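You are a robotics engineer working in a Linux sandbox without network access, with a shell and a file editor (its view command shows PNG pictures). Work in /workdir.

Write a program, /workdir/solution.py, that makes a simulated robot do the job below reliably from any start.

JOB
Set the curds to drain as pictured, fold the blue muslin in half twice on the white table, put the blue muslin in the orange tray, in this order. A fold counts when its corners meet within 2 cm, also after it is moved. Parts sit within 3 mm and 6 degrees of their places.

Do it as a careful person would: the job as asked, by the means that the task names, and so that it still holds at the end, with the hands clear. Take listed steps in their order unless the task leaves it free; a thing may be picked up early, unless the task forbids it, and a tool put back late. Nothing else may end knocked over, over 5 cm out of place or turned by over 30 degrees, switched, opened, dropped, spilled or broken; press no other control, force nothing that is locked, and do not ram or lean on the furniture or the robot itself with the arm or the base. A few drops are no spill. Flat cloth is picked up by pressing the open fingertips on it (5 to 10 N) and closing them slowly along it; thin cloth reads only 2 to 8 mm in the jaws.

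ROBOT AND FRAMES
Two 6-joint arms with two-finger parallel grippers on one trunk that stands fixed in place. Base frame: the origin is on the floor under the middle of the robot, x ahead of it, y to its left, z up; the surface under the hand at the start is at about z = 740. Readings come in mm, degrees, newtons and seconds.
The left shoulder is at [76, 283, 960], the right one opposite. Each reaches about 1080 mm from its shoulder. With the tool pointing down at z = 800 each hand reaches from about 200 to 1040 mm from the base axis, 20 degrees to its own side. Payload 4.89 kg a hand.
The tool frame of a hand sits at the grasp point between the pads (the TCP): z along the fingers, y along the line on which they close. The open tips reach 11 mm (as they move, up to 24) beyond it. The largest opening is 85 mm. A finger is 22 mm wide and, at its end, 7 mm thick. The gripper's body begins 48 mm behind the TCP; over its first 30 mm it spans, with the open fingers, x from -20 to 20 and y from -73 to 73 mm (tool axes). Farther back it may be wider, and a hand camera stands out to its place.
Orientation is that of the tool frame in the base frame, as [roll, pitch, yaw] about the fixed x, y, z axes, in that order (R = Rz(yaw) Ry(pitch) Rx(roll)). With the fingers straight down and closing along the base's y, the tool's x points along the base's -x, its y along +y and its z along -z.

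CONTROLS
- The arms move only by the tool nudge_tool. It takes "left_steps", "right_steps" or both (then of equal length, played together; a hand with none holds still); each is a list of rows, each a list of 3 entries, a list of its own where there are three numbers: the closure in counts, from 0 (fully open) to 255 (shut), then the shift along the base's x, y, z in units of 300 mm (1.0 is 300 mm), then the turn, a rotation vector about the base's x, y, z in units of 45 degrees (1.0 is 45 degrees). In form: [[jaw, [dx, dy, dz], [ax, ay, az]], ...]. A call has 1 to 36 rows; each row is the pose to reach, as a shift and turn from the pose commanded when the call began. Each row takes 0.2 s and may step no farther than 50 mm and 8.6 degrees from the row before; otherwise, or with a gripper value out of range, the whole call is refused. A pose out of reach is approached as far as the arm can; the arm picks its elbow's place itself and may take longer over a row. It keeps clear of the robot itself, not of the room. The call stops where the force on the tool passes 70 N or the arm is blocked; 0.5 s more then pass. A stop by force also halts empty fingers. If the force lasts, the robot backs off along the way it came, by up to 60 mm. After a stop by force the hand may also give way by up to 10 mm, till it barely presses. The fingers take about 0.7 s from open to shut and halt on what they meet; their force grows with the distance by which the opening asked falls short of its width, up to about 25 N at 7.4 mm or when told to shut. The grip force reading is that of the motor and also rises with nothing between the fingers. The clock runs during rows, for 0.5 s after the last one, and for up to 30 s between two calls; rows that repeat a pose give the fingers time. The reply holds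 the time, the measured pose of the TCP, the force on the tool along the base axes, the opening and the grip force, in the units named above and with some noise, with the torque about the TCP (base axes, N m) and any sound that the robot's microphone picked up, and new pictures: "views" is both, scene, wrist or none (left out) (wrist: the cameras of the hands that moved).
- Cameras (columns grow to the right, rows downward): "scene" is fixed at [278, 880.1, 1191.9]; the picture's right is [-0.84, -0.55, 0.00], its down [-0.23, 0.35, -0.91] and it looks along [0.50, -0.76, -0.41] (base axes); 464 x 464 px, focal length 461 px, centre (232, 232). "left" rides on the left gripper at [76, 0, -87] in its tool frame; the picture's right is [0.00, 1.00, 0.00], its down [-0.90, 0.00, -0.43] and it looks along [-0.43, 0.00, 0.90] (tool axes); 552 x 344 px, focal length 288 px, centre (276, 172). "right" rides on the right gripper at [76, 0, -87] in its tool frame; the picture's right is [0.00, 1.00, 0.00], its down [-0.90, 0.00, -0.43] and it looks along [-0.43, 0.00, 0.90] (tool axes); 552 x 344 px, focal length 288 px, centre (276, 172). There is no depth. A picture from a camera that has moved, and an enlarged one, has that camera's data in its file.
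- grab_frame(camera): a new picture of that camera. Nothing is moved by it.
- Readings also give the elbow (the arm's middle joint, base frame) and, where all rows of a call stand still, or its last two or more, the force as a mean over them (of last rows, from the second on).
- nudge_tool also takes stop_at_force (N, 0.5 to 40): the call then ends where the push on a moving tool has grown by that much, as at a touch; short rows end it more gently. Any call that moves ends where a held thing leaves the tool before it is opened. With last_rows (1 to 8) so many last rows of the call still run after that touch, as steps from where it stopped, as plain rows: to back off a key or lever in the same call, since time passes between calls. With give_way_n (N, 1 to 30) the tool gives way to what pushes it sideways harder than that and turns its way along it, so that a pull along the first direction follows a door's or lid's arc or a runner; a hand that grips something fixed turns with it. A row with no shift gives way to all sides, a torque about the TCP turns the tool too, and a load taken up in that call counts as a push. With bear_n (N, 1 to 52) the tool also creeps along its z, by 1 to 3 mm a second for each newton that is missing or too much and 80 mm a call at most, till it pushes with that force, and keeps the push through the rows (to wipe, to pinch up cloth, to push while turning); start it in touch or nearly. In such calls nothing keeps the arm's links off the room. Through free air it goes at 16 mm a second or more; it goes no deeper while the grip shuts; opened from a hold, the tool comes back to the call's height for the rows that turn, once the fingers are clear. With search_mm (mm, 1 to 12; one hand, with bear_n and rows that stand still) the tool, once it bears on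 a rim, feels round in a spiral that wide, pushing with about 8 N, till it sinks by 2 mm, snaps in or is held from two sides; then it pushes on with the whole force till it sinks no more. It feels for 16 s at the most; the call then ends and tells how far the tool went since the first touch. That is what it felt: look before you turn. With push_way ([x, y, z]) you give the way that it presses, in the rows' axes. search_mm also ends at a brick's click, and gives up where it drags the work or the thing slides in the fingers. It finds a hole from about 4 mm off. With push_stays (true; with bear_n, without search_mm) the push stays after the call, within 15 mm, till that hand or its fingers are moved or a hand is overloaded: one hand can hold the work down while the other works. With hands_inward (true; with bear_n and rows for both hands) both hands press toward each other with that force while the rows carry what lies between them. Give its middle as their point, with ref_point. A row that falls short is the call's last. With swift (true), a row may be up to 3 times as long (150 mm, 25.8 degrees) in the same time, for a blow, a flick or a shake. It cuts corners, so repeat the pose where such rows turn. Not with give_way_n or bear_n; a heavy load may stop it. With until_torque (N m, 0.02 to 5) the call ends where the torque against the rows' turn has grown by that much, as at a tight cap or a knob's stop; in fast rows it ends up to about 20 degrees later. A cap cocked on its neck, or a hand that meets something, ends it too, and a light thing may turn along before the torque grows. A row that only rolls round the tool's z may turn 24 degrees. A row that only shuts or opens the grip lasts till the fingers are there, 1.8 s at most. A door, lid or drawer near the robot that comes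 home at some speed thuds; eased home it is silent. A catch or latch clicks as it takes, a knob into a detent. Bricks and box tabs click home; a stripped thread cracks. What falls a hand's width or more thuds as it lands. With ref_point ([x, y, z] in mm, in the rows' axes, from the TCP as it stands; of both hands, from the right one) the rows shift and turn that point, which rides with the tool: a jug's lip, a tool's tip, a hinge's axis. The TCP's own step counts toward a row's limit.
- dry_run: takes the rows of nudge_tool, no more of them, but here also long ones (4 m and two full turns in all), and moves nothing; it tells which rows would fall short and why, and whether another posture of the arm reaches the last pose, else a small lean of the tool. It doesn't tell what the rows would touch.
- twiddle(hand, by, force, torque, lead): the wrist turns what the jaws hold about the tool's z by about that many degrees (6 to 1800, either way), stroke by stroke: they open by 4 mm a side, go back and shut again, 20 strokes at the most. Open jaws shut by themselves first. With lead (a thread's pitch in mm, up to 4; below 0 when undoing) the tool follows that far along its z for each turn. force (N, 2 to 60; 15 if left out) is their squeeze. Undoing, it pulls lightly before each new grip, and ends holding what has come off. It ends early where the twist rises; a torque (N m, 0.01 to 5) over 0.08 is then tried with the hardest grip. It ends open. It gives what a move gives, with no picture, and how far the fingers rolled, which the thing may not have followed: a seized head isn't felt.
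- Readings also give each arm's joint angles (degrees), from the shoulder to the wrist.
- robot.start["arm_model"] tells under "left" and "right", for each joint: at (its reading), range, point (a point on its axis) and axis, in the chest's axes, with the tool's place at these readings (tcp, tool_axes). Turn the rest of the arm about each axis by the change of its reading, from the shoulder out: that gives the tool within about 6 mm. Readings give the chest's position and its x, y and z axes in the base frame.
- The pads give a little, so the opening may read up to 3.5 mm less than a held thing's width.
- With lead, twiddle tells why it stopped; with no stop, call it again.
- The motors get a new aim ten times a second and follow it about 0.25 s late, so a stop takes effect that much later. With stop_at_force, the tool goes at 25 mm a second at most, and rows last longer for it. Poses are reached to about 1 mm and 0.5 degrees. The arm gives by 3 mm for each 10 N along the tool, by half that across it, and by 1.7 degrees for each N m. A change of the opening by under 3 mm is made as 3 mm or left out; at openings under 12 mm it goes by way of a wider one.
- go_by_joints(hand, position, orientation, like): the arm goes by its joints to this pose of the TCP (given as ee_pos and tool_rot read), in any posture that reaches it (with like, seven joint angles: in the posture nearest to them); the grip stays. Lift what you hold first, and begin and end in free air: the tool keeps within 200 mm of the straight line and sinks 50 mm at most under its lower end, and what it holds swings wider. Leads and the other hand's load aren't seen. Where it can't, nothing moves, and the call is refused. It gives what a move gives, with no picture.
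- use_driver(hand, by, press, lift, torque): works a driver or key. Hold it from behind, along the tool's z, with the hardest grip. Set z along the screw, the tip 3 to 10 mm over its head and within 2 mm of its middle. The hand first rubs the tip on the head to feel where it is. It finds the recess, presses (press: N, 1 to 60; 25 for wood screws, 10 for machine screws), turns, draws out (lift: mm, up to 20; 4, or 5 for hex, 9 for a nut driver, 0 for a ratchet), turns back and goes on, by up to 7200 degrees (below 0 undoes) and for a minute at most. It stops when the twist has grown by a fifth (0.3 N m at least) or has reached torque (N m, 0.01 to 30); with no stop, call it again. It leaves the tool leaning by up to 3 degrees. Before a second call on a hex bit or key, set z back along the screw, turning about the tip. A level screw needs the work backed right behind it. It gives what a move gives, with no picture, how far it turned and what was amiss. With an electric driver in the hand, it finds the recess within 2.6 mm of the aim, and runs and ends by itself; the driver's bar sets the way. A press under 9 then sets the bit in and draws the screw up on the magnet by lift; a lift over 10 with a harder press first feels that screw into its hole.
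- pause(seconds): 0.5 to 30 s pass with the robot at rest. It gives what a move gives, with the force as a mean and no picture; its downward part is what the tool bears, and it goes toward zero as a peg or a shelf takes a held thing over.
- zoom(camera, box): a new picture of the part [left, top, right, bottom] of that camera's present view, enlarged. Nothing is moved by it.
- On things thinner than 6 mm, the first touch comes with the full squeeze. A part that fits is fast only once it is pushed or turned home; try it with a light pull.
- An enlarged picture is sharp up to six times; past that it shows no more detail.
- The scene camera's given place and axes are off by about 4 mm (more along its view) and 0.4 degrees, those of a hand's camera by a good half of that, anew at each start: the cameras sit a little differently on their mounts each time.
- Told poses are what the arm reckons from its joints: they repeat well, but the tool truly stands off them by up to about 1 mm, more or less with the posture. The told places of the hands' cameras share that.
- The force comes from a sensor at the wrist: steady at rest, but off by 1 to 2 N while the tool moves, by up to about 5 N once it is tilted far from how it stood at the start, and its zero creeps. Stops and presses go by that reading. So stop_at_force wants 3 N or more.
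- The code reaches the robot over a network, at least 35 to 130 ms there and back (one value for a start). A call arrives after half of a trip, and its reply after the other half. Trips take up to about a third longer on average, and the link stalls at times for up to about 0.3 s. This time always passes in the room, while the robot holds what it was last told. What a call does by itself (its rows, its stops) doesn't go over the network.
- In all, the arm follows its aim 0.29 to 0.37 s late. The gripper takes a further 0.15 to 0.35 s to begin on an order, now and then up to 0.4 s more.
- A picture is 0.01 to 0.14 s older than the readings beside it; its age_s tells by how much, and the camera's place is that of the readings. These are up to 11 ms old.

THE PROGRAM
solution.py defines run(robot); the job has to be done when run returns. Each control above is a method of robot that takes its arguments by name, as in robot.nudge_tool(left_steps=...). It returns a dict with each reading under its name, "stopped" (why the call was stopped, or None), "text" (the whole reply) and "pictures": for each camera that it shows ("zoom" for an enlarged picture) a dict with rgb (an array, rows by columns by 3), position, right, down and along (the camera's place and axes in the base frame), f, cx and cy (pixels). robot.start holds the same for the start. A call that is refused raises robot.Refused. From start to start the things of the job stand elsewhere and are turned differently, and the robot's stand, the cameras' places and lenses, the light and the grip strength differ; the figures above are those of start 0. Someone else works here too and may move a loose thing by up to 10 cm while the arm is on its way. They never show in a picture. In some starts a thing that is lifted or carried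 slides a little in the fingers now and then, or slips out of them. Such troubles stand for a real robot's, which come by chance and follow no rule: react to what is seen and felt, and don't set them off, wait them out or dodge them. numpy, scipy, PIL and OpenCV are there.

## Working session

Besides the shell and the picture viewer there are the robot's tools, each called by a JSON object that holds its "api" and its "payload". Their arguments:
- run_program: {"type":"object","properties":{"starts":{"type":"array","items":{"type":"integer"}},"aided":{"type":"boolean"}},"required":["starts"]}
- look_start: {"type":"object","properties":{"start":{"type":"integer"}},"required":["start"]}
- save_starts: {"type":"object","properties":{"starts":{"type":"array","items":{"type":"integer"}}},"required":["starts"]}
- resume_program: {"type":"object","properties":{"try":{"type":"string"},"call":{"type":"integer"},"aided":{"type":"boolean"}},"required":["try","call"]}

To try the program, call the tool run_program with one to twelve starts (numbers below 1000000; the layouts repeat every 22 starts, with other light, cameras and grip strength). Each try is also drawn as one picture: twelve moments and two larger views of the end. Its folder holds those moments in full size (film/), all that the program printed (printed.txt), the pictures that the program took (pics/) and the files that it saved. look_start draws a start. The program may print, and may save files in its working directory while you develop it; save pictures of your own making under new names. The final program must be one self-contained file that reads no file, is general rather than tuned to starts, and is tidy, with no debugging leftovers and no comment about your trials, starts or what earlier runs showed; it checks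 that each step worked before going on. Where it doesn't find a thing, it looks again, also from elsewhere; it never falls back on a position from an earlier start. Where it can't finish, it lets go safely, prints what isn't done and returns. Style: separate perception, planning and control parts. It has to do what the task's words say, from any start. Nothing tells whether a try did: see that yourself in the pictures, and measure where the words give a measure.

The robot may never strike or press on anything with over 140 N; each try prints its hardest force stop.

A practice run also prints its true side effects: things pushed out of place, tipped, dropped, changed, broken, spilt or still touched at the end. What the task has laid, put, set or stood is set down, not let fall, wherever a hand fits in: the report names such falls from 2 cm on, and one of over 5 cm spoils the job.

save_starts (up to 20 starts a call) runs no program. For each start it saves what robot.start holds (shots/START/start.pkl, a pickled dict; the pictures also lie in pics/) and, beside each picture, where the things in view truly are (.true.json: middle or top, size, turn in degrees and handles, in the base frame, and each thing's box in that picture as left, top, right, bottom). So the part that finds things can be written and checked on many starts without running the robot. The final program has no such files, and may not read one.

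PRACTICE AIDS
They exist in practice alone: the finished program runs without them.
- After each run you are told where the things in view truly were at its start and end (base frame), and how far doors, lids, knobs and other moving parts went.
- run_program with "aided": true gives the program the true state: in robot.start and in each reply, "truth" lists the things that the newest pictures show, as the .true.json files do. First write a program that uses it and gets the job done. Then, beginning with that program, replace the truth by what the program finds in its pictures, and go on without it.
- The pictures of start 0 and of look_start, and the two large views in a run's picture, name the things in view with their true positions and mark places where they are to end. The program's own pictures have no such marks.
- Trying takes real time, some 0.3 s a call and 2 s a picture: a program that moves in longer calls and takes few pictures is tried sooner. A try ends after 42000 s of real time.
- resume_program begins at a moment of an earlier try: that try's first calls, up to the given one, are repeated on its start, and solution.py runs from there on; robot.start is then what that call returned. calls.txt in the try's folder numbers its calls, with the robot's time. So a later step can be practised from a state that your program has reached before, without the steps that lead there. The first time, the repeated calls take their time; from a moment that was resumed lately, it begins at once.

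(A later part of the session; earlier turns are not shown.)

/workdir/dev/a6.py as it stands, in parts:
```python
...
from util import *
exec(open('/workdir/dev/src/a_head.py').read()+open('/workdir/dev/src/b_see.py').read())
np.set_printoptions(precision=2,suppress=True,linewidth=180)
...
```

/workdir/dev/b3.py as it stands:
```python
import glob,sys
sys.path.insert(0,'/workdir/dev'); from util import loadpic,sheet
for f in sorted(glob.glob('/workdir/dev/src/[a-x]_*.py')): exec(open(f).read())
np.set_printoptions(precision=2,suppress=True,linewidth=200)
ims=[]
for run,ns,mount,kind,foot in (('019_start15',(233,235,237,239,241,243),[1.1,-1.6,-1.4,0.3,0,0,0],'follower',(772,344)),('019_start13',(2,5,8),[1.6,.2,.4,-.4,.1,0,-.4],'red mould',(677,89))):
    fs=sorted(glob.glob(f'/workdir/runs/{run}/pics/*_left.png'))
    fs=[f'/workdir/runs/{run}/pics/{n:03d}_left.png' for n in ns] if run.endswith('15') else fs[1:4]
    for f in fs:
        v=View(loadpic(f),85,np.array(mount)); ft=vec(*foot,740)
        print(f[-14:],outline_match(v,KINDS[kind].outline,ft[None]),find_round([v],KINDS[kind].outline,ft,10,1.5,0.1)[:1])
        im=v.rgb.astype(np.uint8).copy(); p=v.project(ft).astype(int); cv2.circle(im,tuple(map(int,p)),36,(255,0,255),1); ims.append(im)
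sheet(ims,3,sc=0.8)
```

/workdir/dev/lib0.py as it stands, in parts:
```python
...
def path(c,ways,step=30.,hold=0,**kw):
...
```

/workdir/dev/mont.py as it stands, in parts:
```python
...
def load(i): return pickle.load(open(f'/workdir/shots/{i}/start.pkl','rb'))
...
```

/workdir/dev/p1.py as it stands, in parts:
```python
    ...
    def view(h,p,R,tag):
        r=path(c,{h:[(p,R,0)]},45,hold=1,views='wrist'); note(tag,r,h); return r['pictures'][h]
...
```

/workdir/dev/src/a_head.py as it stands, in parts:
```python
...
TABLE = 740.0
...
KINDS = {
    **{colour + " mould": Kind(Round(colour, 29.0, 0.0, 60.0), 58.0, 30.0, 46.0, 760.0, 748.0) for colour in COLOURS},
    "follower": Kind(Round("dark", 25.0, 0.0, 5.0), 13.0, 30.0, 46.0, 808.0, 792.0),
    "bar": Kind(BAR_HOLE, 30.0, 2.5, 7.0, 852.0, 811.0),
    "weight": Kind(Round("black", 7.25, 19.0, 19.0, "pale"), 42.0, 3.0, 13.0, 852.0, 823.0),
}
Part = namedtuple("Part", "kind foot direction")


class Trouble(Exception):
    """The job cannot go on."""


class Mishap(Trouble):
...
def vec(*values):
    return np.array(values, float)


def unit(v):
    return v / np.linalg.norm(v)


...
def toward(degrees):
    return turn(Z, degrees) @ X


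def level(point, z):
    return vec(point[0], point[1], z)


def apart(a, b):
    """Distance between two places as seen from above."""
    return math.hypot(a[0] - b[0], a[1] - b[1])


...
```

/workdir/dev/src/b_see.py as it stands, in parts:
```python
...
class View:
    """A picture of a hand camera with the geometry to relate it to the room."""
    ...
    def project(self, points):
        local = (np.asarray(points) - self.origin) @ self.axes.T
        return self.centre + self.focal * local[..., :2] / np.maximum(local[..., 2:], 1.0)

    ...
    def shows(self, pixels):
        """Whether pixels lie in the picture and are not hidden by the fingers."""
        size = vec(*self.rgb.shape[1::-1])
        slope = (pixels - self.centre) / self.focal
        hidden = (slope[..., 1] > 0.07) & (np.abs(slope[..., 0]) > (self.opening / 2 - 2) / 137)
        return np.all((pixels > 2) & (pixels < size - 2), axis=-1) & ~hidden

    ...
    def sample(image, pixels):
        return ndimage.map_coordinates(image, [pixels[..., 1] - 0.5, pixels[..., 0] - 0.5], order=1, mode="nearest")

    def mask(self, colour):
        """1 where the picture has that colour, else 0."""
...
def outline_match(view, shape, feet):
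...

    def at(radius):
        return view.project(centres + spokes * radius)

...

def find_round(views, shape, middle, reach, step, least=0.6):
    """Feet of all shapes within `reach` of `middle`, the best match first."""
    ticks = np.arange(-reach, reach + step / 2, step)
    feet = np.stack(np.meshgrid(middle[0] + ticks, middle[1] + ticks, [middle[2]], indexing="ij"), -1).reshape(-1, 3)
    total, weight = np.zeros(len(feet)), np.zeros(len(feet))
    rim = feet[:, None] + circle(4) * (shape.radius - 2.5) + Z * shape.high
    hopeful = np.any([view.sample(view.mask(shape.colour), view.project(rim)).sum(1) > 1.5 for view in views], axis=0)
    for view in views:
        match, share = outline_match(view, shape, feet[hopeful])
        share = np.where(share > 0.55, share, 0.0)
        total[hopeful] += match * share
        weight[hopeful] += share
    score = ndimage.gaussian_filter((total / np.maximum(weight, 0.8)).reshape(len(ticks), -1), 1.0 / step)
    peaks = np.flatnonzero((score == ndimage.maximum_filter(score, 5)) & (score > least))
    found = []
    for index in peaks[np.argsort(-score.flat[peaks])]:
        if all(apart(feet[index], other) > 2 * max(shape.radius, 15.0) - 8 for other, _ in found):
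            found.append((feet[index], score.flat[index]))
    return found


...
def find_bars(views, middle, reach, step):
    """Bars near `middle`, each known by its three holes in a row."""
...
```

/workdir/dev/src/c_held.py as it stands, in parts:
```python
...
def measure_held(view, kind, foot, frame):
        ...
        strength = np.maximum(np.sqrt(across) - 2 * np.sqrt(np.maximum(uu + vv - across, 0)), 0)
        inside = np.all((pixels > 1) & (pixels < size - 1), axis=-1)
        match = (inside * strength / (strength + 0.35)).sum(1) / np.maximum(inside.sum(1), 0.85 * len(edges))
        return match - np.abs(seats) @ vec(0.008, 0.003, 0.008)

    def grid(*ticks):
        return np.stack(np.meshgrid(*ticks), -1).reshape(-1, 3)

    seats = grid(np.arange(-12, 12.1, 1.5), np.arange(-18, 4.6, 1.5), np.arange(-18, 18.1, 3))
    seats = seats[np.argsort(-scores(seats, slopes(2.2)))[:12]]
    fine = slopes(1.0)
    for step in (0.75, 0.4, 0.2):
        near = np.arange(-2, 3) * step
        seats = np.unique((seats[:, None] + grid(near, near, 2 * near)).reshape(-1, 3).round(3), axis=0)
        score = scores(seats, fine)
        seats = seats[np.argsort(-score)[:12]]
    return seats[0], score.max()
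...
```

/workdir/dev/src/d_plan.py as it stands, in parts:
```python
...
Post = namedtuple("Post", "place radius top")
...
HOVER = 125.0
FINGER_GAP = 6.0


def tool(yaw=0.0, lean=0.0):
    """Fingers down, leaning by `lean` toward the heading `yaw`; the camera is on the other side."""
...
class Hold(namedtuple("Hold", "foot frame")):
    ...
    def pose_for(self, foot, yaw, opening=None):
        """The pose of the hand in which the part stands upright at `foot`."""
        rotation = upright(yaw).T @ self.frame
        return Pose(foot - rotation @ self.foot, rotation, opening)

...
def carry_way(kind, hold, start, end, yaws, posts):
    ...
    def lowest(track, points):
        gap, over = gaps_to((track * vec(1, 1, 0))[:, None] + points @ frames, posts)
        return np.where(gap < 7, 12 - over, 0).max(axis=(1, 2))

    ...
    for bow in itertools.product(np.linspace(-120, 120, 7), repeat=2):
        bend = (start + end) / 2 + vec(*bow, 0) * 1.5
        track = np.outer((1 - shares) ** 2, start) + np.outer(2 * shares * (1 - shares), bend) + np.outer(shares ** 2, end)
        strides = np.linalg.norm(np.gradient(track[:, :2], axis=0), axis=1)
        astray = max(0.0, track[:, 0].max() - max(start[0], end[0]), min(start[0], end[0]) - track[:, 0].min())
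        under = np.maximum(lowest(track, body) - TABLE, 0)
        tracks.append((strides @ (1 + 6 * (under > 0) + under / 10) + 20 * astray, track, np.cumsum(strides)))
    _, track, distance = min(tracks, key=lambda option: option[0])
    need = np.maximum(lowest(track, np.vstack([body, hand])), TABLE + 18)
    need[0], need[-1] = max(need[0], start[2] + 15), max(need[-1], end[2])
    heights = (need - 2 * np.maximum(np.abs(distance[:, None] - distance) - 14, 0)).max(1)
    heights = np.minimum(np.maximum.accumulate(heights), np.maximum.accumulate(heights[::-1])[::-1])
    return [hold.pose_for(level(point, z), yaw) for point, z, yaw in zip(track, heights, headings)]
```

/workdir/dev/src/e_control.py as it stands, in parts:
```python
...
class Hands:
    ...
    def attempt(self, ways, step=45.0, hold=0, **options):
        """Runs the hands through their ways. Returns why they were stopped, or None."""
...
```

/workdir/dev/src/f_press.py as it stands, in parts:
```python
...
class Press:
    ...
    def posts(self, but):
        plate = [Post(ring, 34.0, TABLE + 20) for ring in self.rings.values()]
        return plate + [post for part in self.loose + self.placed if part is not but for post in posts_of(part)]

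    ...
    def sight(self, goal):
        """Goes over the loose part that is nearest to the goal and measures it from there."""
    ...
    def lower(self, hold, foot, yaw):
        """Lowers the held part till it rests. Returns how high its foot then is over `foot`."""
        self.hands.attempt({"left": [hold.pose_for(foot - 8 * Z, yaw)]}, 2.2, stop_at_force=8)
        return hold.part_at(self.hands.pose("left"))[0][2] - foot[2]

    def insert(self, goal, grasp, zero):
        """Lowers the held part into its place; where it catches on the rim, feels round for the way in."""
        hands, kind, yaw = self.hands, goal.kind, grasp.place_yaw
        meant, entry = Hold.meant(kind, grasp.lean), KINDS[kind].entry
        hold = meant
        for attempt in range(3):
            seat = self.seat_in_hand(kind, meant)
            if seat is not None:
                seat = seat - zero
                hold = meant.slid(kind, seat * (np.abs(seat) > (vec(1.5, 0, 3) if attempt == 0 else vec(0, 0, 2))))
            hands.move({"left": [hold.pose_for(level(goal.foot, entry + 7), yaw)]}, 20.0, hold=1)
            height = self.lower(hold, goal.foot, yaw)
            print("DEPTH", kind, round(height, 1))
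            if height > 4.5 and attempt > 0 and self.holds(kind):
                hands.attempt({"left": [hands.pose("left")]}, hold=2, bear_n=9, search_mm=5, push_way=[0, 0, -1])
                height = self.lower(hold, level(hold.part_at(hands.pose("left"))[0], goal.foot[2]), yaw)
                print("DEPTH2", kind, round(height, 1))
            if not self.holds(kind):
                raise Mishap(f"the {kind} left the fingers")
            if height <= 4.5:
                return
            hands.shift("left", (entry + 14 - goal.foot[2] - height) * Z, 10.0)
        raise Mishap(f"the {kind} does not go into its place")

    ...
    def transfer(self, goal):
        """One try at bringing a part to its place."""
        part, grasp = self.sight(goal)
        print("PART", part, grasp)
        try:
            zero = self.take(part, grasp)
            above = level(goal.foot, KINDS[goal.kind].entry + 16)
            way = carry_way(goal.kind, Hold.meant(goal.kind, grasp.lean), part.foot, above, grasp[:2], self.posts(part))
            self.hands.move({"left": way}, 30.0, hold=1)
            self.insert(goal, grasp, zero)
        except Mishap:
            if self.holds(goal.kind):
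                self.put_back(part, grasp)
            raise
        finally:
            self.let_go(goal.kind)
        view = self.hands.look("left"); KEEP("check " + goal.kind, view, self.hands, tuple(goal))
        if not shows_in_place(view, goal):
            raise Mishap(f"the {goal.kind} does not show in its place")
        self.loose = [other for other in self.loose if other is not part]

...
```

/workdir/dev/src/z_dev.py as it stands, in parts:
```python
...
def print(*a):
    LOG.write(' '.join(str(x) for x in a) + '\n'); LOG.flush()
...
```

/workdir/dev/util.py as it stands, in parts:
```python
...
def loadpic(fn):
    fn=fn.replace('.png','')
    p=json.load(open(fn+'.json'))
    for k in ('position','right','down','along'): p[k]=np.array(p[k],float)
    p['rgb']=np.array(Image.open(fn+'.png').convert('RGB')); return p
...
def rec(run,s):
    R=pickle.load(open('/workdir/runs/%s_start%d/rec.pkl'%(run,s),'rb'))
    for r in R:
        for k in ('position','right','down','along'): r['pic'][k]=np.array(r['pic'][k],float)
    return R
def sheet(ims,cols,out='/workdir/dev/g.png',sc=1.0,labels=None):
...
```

View /workdir/dev/g.png

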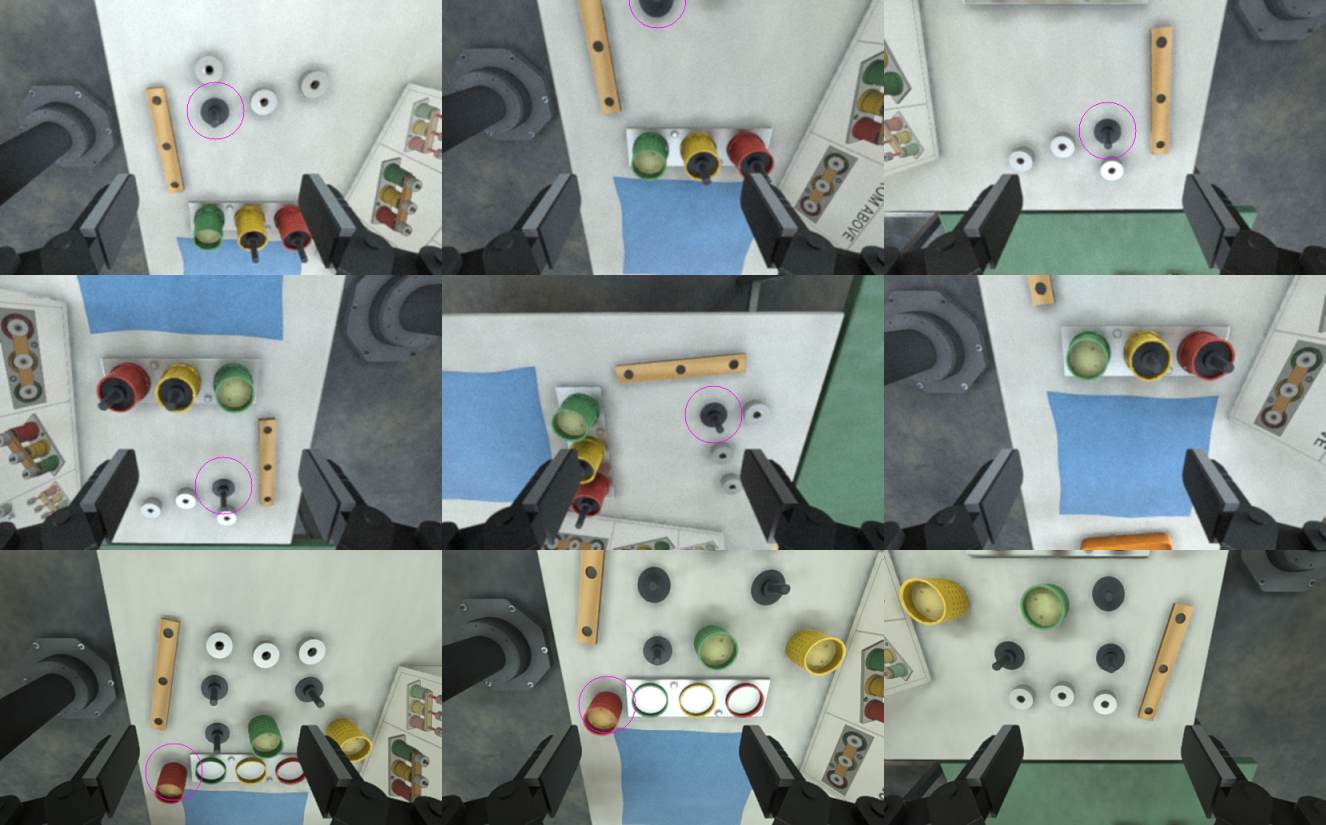

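```bash
cd /workdir && python3 - <<'E'
import re
p='dev/src/b_see.py'; s=open(p).read()
old=s[s.index("    def at(radius):"):s.index("def find_round")]
new='''    blur = np.maximum(1.0, 0.95 * np.linalg.norm(feet - view.origin, axis=1) / view.focal)[:, None, None]

    def at(gap):
        return view.project(centres + spokes * (shape.radius + gap))

    own = view.mask(shape.colour)
    seen = view.shows(at(-2.5)) & view.shows(at(3.0))
    if shape.within:
        around = np.minimum(*(view.sample(view.mask(shape.within), at(gap)) for gap in (4.0, 5.5)))
        unbroken = np.sort(np.where(seen, around, 1.0), axis=1)[:, :4].mean(1, keepdims=True)
        match = view.sample(own, at(-3.5)) * unbroken
    else:
        core = view.sample(view.mask("pale"), at(-0.75 * shape.radius)).mean(1, keepdims=True)
        inward = 2.0 if shape.hollow else 2.5 * blur
        match = view.sample(own, at(-inward)) * (1 - view.sample(own, at(3.5 * blur)))
        match *= core if shape.hollow else 1 - core
    return (match * seen).sum(1) / np.maximum(seen.sum(1), 1), seen.mean(1)


'''
s=s.replace(old,new); open(p,'w').write(s)
E
cat > dev/b4.py <<'E'
import glob,sys,json,re
sys.path.insert(0,'/workdir/dev'); from util import loadpic,sheet
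for f in sorted(glob.glob('/workdir/dev/src/[a-x]_*.py')): exec(open(f).read())
np.set_printoptions(precision=2,suppress=True,linewidth=200)
from multiprocessing import Pool
NAME={'green mould':'green curd mould','yellow mould':'yellow curd mould','red mould':'red curd mould','follower':'stemmed follower','weight':'ring weight'}
def one(d):
    s=int(d.split('start')[1]); T=json.load(open(glob.glob(f'/workdir/shots/{s}/pics/*scene*.true.json')[0])); T=T if isinstance(T,list) else T['things']
    m=re.search(r'RINGS.*\} \[(.*)\]',open(d+'/log.txt').read()); mount=np.array([float(x) for x in m.group(1).split()])
    vs=[View(loadpic(f),85,mount) for f in sorted(glob.glob(d+'/pics/*_left.png'))[1:4]]
    out=[]
    for kind,name in NAME.items():
        tr=[t['centre'] for t in T if t['name']==name]
        F=find_round(vs,KINDS[kind].outline,vec(830,250,740),290,2.5,0.2)
        tp=[max([sc for f,sc in F if apart(f,c)<10]+[0]) for c in tr]; fp=max([sc for f,sc in F if all(apart(f,c)>10 for c in tr)]+[0])
        out.append('%s %.2f/%.2f'%(kind[:3],min(tp),fp))
    return d[-12:]+' '+'  '.join(out)+' bars %d'%len(find_bars(vs,vec(830,250,740),376,2.5))
with Pool(4) as p:
    for l in p.map(one,sorted(glob.glob('/workdir/runs/019_start*'))): print(l)
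E
python3 dev/b4.py; python3 dev/b3.py
```

```text
s/019_start0 gre 0.97/0.00  yel 1.00/0.00  red 0.98/0.00  fol 0.92/0.33  wei 0.97/0.56 bars 1
s/019_start1 gre 0.96/0.00  yel 0.98/0.00  red 0.85/0.00  fol 0.91/0.42  wei 0.95/0.00 bars 1
/019_start11 gre 0.92/0.00  yel 0.96/0.00  red 0.91/0.00  fol 0.91/0.37  wei 0.82/0.00 bars 1
/019_start13 gre 0.98/0.00  yel 1.00/0.00  red 0.96/0.00  fol 0.91/0.36  wei 0.90/0.00 bars 1
/019_start15 gre 0.91/0.21  yel 0.96/0.00  red 0.77/0.00  fol 0.82/0.43  wei 0.77/0.00 bars 1
s/019_start2 gre 0.96/0.00  yel 0.99/0.26  red 0.92/0.00  fol 0.91/0.44  wei 0.88/0.36 bars 1
s/019_start3 gre 0.97/0.00  yel 0.99/0.00  red 0.87/0.00  fol 0.93/0.30  wei 0.95/0.00 bars 1
s/019_start4 gre 0.97/0.37  yel 0.99/0.00  red 0.83/0.00  fol 0.94/0.46  wei 0.93/0.29 bars 1
s/019_start6 gre 0.96/0.00  yel 0.99/0.00  red 0.83/0.00  fol 0.83/0.41  wei 0.98/0.36 bars 1
s/019_start7 gre 0.96/0.00  yel 0.97/0.00  red 0.95/0.26  fol 0.91/0.42  wei 0.90/0.00 bars 1
s/019_start8 gre 0.96/0.00  yel 0.99/0.00  red 0.89/0.00  fol 0.92/0.40  wei 0.97/0.00 bars 1
s/019_start9 gre 0.96/0.00  yel 0.99/0.00  red 0.95/0.00  fol 0.92/0.40  wei 0.94/0.00 bars 1
s/233_left.png (array([0.95]), array([1.])) [(array([771., 343., 740.]), np.float64(0.9590218376362581))]
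s/235_left.png (array([1.]), array([0.44])) [(array([775.5, 337. , 740. ]), np.float64(0.173495818824418))]
s/237_left.png (array([0.94]), array([1.])) [(array([772.5, 344.5, 740. ]), np.float64(0.8864527581203792))]
s/239_left.png (array([0.64]), array([1.])) [(array([772.5, 347.5, 740. ]), np.float64(0.7320000341990099))]
s/241_left.png (array([0.94]), array([1.])) [(array([772.5, 343. , 740. ]), np.float64(0.9138758752281602))]
s/243_left.png (array([0.]), array([0.])) []
s/002_left.png (array([0.99]), array([0.94])) [(array([679. ,  89.5, 740. ]), np.float64(0.9543261741506635))]
s/005_left.png (array([0.94]), array([0.69])) [(array([679. ,  89.5, 740. ]), np.float64(0.8578336125999282))]
s/008_left.png (array([0.]), array([0.])) []
```

```bash
cd /workdir && python3 - <<'E'
p='dev/src/d_plan.py'; s=open(p).read()
s=s.replace('''FINGER_GAP = 6.0
''','''FINGER_GAP = 6.0
# A part is carried less high over the table than over other things: having slid, it still clears them.
OVER_TABLE, OVER_THINGS = 10.0, 16.0
''')
s=s.replace("return np.where(gap < 7, 12 - over, 0).max(axis=(1, 2))","return np.where(gap < 7, OVER_THINGS - over, 0).max(axis=(1, 2))")
s=s.replace('''TABLE + 18)
    need[0], need[-1] = max(need[0], start[2] + 15), max(need[-1], end[2])''','''TABLE + OVER_TABLE + 3 * shares)
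    need[0], need[-1] = max(need[0], start[2] + OVER_TABLE), max(need[-1], end[2])''')
open(p,'w').write(s)
p='dev/src/c_held.py'; s=open(p).read()
s=s.replace("np.arange(-18, 4.6, 1.5)","np.arange(-21, 4.6, 1.5)")
open(p,'w').write(s)
p='dev/src/f_press.py'; s=open(p).read()
s=s.replace('''        plate = [Post(ring, 34.0, TABLE + 20) for ring in self.rings.values()]
''','''        rings = sorted(self.rings.values(), key=lambda ring: ring[0])
        plate = [Post(ring, 34.0, TABLE + 20) for ring in rings]
        plate += [Post(place, 44.0, TABLE + 8) for place in np.linspace(rings[0], rings[2], 9)]
''')
s=s.replace('''        self.hands.attempt({"left": [hold.pose_for(foot - 8 * Z, yaw)]}, 2.2, stop_at_force=8)
''','''        self.hands.attempt({"left": [hold.pose_for(foot - 14 * Z, yaw)]}, 2.2, stop_at_force=8)
''')
s=s.replace('''            if height <= 4.5:
                return
''','''            if abs(height) <= 4.5:
                return
''')
s=s.replace("above = level(goal.foot, KINDS[goal.kind].entry + 16)","above = level(goal.foot, KINDS[goal.kind].entry + OVER_THINGS)")
open(p,'w').write(s)
E
python3 - <<'E'
import sys; sys.path.insert(0,'/workdir/dev')
from util import *
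ims=[];lab=[]
for s in (0,5,9):
    for r in rec('017',s):
        if r['tag'] in ('E1','E2','R1','R2','R3'): ims.append(r['pic']['rgb']); lab.append('%d %s %s'%(s,r['tag'],r['pic']['position'].astype(int)))
sheet(ims,5,sc=0.55,labels=lab)
E
```

```text
(no output)
```

View /workdir/dev/g.png

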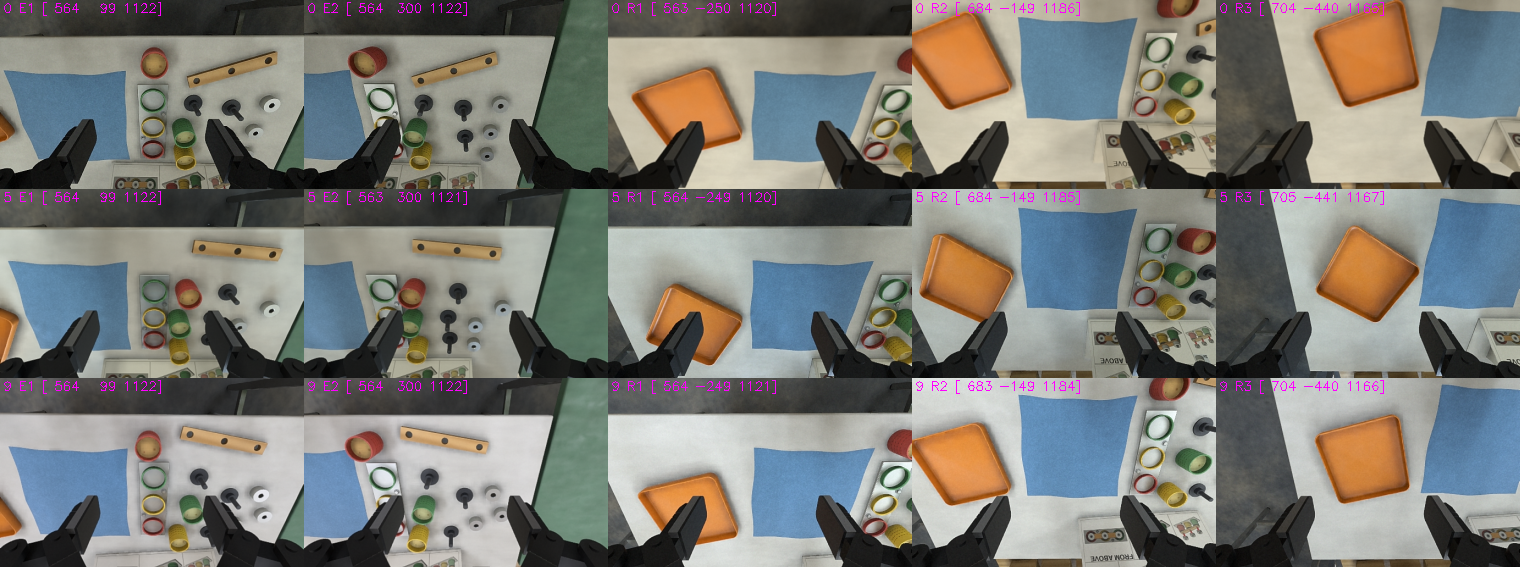

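```bash
cd /workdir && cat > dev/src/c_map.py <<'E'
def from_above(views, image_of, middle, reach):
    """The places of a level square in steps of a millimetre, and what each view shows there (NaN if nothing)."""
    ticks = np.arange(-reach, reach + 1.0)
    places = middle + ticks[:, None, None] * X + ticks[:, None] * Y
    layers = []
    for view in views:
        pixels = view.project(places)
        layers.append(np.where(view.shows(pixels), view.sample(image_of(view), pixels), np.nan))
    return places, np.array(layers)


def find_patch(views, colour, middle, reach):
    """The outline of the largest patch of a colour on the level of `middle` (None if there is none),
    and whether all of it is in sight."""
    places, layers = from_above(views, lambda view: view.mask(colour), middle, reach)
    seen = np.isfinite(layers).sum(0)
    patch = (np.nansum(layers, axis=0) > 0.5 * seen).astype(np.uint8)
    patch = cv2.morphologyEx(patch, cv2.MORPH_OPEN, np.ones((2, 2)), anchor=(0, 0))
    contours = cv2.findContours(patch, cv2.RETR_EXTERNAL, cv2.CHAIN_APPROX_NONE)[0]
    if not contours or max(map(cv2.contourArea, contours)) < 2000:
        return None, False
    columns, rows = max(contours, key=cv2.contourArea)[:, 0].T
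    return places[rows, columns], ndimage.binary_erosion(seen > 0, iterations=3)[rows, columns].all()


def box_of(outline):
    """The smallest rectangle around an outline, with a yaw of at most 45 degrees."""
    centre, size, angle = cv2.minAreaRect(outline[:, :2].astype(np.float32))
    quarters = round(angle / 90)
    return Box(vec(*centre, outline[0, 2]), vec(*size)[::-1 if quarters % 2 else 1], angle - 90 * quarters)


def corners_of(outline, yaw=0.0):
    """The corners of a four-sided outline: near left, near right, far right, far left."""
    corners = []
    for diagonal in (135, 225, 315, 45):
        extent = outline @ toward(yaw + diagonal)
        corners.append(outline[extent > extent.max() - 1.0].mean(0))
    return np.array(corners)


def find_table_edge(views, beside):
    """The table's edge between the robot and a place on the table, or None."""
    places, layers = from_above(views, lambda view: np.log(view.rgb.max(2) + 20), level(beside, TABLE) - 160 * X, 160)
    steps = ndimage.gaussian_filter(layers, (0, 1.5, 3.0), order=(0, 1, 0))
    steps = np.abs(np.nan_to_num(steps))
    points = np.vstack([places[step.argmax(0), np.arange(step.shape[1])][step.max(0) > 0.04] for step in steps])
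    best = np.zeros(0, bool)
    for first, second in itertools.combinations(points[::max(1, len(points) // 25)], 2):
        if apart(first, second) > 50:
            on_line = np.abs((points - first) @ np.cross(unit(second - first), Z)) < 1.5
            best = on_line if on_line.sum() > best.sum() else best
    if best.sum() < 120:
        return None
    slope, offset = np.polyfit(points[best, 1], points[best, 0], 1)
    return Edge(vec(offset, 0, TABLE), -math.degrees(math.atan(slope)))


def find_tray(views, middle, reach):
    """The tray's rim, or None."""
    outline, _ = find_patch(views, "orange", level(middle, TABLE + TRAY_HEIGHT), reach)
    box = None if outline is None else box_of(outline)
    return box if box and np.abs(box.size - TRAY_SIDE).max() < 18 else None


E
python3 - <<'E'
p='/workdir/dev/src/a_head.py'; s=open(p).read()
s=s.replace('''Part = namedtuple("Part", "kind foot direction")
''','''Part = namedtuple("Part", "kind foot direction")

TRAY_SIDE, TRAY_HEIGHT, TRAY_FLOOR = 220.0, 30.0, 4.0
Box = namedtuple("Box", "centre size yaw")
# The table's edge toward the robot. In its frame x leads onto the table, y along it to the left and z up.
Edge = namedtuple("Edge", "origin yaw")
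''')
open(p,'w').write(s)
E
cat > dev/b5.py <<'E'
import glob,sys,json,re,time
sys.path.insert(0,'/workdir/dev'); from util import *
for f in sorted(glob.glob('/workdir/dev/src/[a-x]_*.py')): exec(open(f).read())
np.set_printoptions(precision=1,suppress=True,linewidth=200)
M=pickle.load(open('/workdir/dev/mounts.pkl','rb'))
for s in range(12):
    R={r['tag']:r for r in rec('017',s)}
    T=json.load(open(glob.glob(f'/workdir/shots/{s}/pics/*scene*.true.json')[0])); T=T if isinstance(T,list) else T['things']
    t=[q for q in T if q['name']=='cloth tray'][0]
    m=M[s] if not isinstance(M[s],tuple) else M[s][0]
    t0=time.time()
    o,ok=find_patch([View(R['R2']['pic'],85)],'blue',vec(830,-120,741),300); b=box_of(o)
    e=find_table_edge([View(R[k]['pic'],85,np.array(m)[:7]) for k in ('S2','S3')],vec(680,150,740))
    tr=find_tray([View(R['R3']['pic'],85)],vec(860,-440,740),260)
    print(s,ok,corners_of(o,b.yaw)[:,:2].ravel(),'edge',e and (e.origin[0].round(1),round(e.yaw,2)),'tray',tr and ((tr.centre-t['top'])[:2],tr.size,round((tr.yaw-t['yaw']+45)%90-45,1)),round(time.time()-t0,1))
E
python3 dev/b5.py
```

```text
0 False [ 682.    34.2  680.2 -264.8  978.8 -271.8  983.7    5.7] edge (np.float64(602.3), 0.17) tray (array([-1.6, -0. ]), array([218.2, 219.1]), 0.4) 0.3
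1 False [ 683.8   37.2  680.3 -260.7  978.2 -268.   983.7    5.7] edge (np.float64(600.7), -0.09) tray (array([-2.7,  1.8]), array([222.3, 217.1]), -0.5) 0.3
2 False [ 678.8   33.   675.8 -264.2  973.2 -271.2  977.7    3.7] edge (np.float64(602.3), -0.05) tray (array([-8.7,  0.7]), array([219.9, 215.5]), 0.3) 0.2
3 False [ 681.8   34.2  679.4 -263.6  978.7 -270.7  982.7    5.7] edge (np.float64(603.0), 0.0) tray (array([-3.8,  0. ]), array([219.9, 217.8]), -0.0) 0.3
4 False [ 684.8   32.2  681.8 -263.2  978.9 -269.6  982.7    4.7] edge (np.float64(603.7), 0.06) tray (array([-1.9, -0.4]), array([215.7, 217.6]), -0.1) 0.2
5 False [ 686.8   32.2  683.3 -265.7  982.2 -274.   985.7    2.7] edge (np.float64(603.1), 0.15) tray (array([ 1.6, -3.3]), array([219.9, 217.9]), -0.1) 0.3
6 False [ 681.3   33.7  678.3 -262.7  974.8 -269.8  980.7    4.7] edge (np.float64(603.7), 0.27) tray (array([-3.6, -0.8]), array([215.8, 216.1]), -0.4) 0.2
7 False [ 680.8   34.   677.3 -264.7  976.2 -272.2  980.7    3.7] edge (np.float64(603.5), 0.32) tray (array([-6.8, -1.5]), array([222.4, 218.4]), -0.3) 0.3
8 False [ 686.3   32.7  681.8 -266.2  981.7 -275.7  986.7    4.7] edge (np.float64(601.1), -0.03) tray (array([ 1.9, -3.6]), array([218.3, 218.3]), -0.8) 0.2
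9 False [ 680.8   33.2  679.2 -262.8  978.8 -269.4  980.7    4.7] edge (np.float64(602.3), 0.17) tray (array([-4.5,  0.2]), array([219.8, 217.5]), -0.1) 0.2
10 False [ 677.8   34.   674.2 -265.8  973.8 -273.6  978.7    3.7] edge (np.float64(604.9), 0.19) tray (array([-6.6, -1.8]), array([220.6, 220.2]), 0.4) 0.2
11 False [ 685.2   30.8  683.8 -264.2  979.8 -269.4  982.7    5.7] edge (np.float64(601.3), 0.02) tray (array([ 0.3, -1. ]), array([216. , 215.2]), 0.9) 0.3
```

```bash
cd /workdir && python3 - <<'E'
p='/workdir/dev/src/c_map.py'; s=open(p).read()
s=s.replace("np.ones((2, 2)), anchor=(0, 0))","np.ones((3, 3)))")
s=s.replace("lambda view: np.log(view.rgb.max(2) + 20), level(beside, TABLE) - 160 * X, 160)","lambda view: view.rgb.mean(2) / view.rgb.max(), level(beside, TABLE) - 160 * X, 160)")
s=s.replace("step.max(0) > 0.04","step.max(0) > 0.02")
open(p,'w').write(s)
E
python3 dev/b5.py | cut -c1-130
```

```text
0 False [ 683.    35.2  680.8 -263.2  979.8 -270.8  984.7    6.7] edge (np.float64(602.4), 0.19) tray (array([-0.7,  1.1]), array(
1 False [ 684.8   38.2  681.3 -259.7  979.2 -267.   984.7    6.7] edge (np.float64(600.5), -0.18) tray (array([-1.7,  2.8]), array
2 False [ 679.8   34.   676.8 -263.2  974.2 -270.2  978.7    4.7] edge (np.float64(602.5), -0.08) tray (array([-7.7,  1.7]), array
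3 False [ 682.8   35.2  680.8 -263.   979.7 -269.7  983.7    6.7] edge (np.float64(602.8), -0.07) tray (array([-2.8,  1. ]), array
4 False [ 685.8   33.2  682.8 -262.2  979.9 -268.6  983.7    5.7] edge (np.float64(604.3), 0.15) tray (array([0.2, 0.7]), array([2
5 False [ 687.8   33.2  684.3 -264.7  983.2 -273.   986.7    3.7] edge (np.float64(602.9), 0.1) tray (array([ 2.6, -2.3]), array([
6 False [ 682.3   34.7  679.3 -261.7  975.8 -268.8  981.7    5.7] edge (np.float64(604.2), 0.38) tray (array([-2.6,  0.2]), array(
7 False [ 681.3   34.7  678.3 -263.7  977.2 -271.2  981.7    3.7] edge (np.float64(604.0), 0.41) tray (array([-5.8, -0.5]), array(
8 False [ 687.3   33.7  682.8 -265.2  982.7 -274.7  987.7    5.7] edge (np.float64(601.5), -0.07) tray (array([ 2.9, -2.6]), array
9 False [ 681.8   34.2  680.2 -261.8  979.8 -268.4  981.7    5.7] edge (np.float64(602.7), 0.25) tray (array([-3.5,  1.2]), array(
10 False [ 678.8   35.   675.2 -264.8  974.8 -272.6  979.7    4.7] edge (np.float64(605.0), 0.14) tray (array([-5.6, -0.8]), array
11 False [ 685.8   31.2  684.8 -263.2  980.8 -268.4  983.7    6.7] edge (np.float64(601.7), -0.05) tray (array([1.3, 0. ]), array(
```

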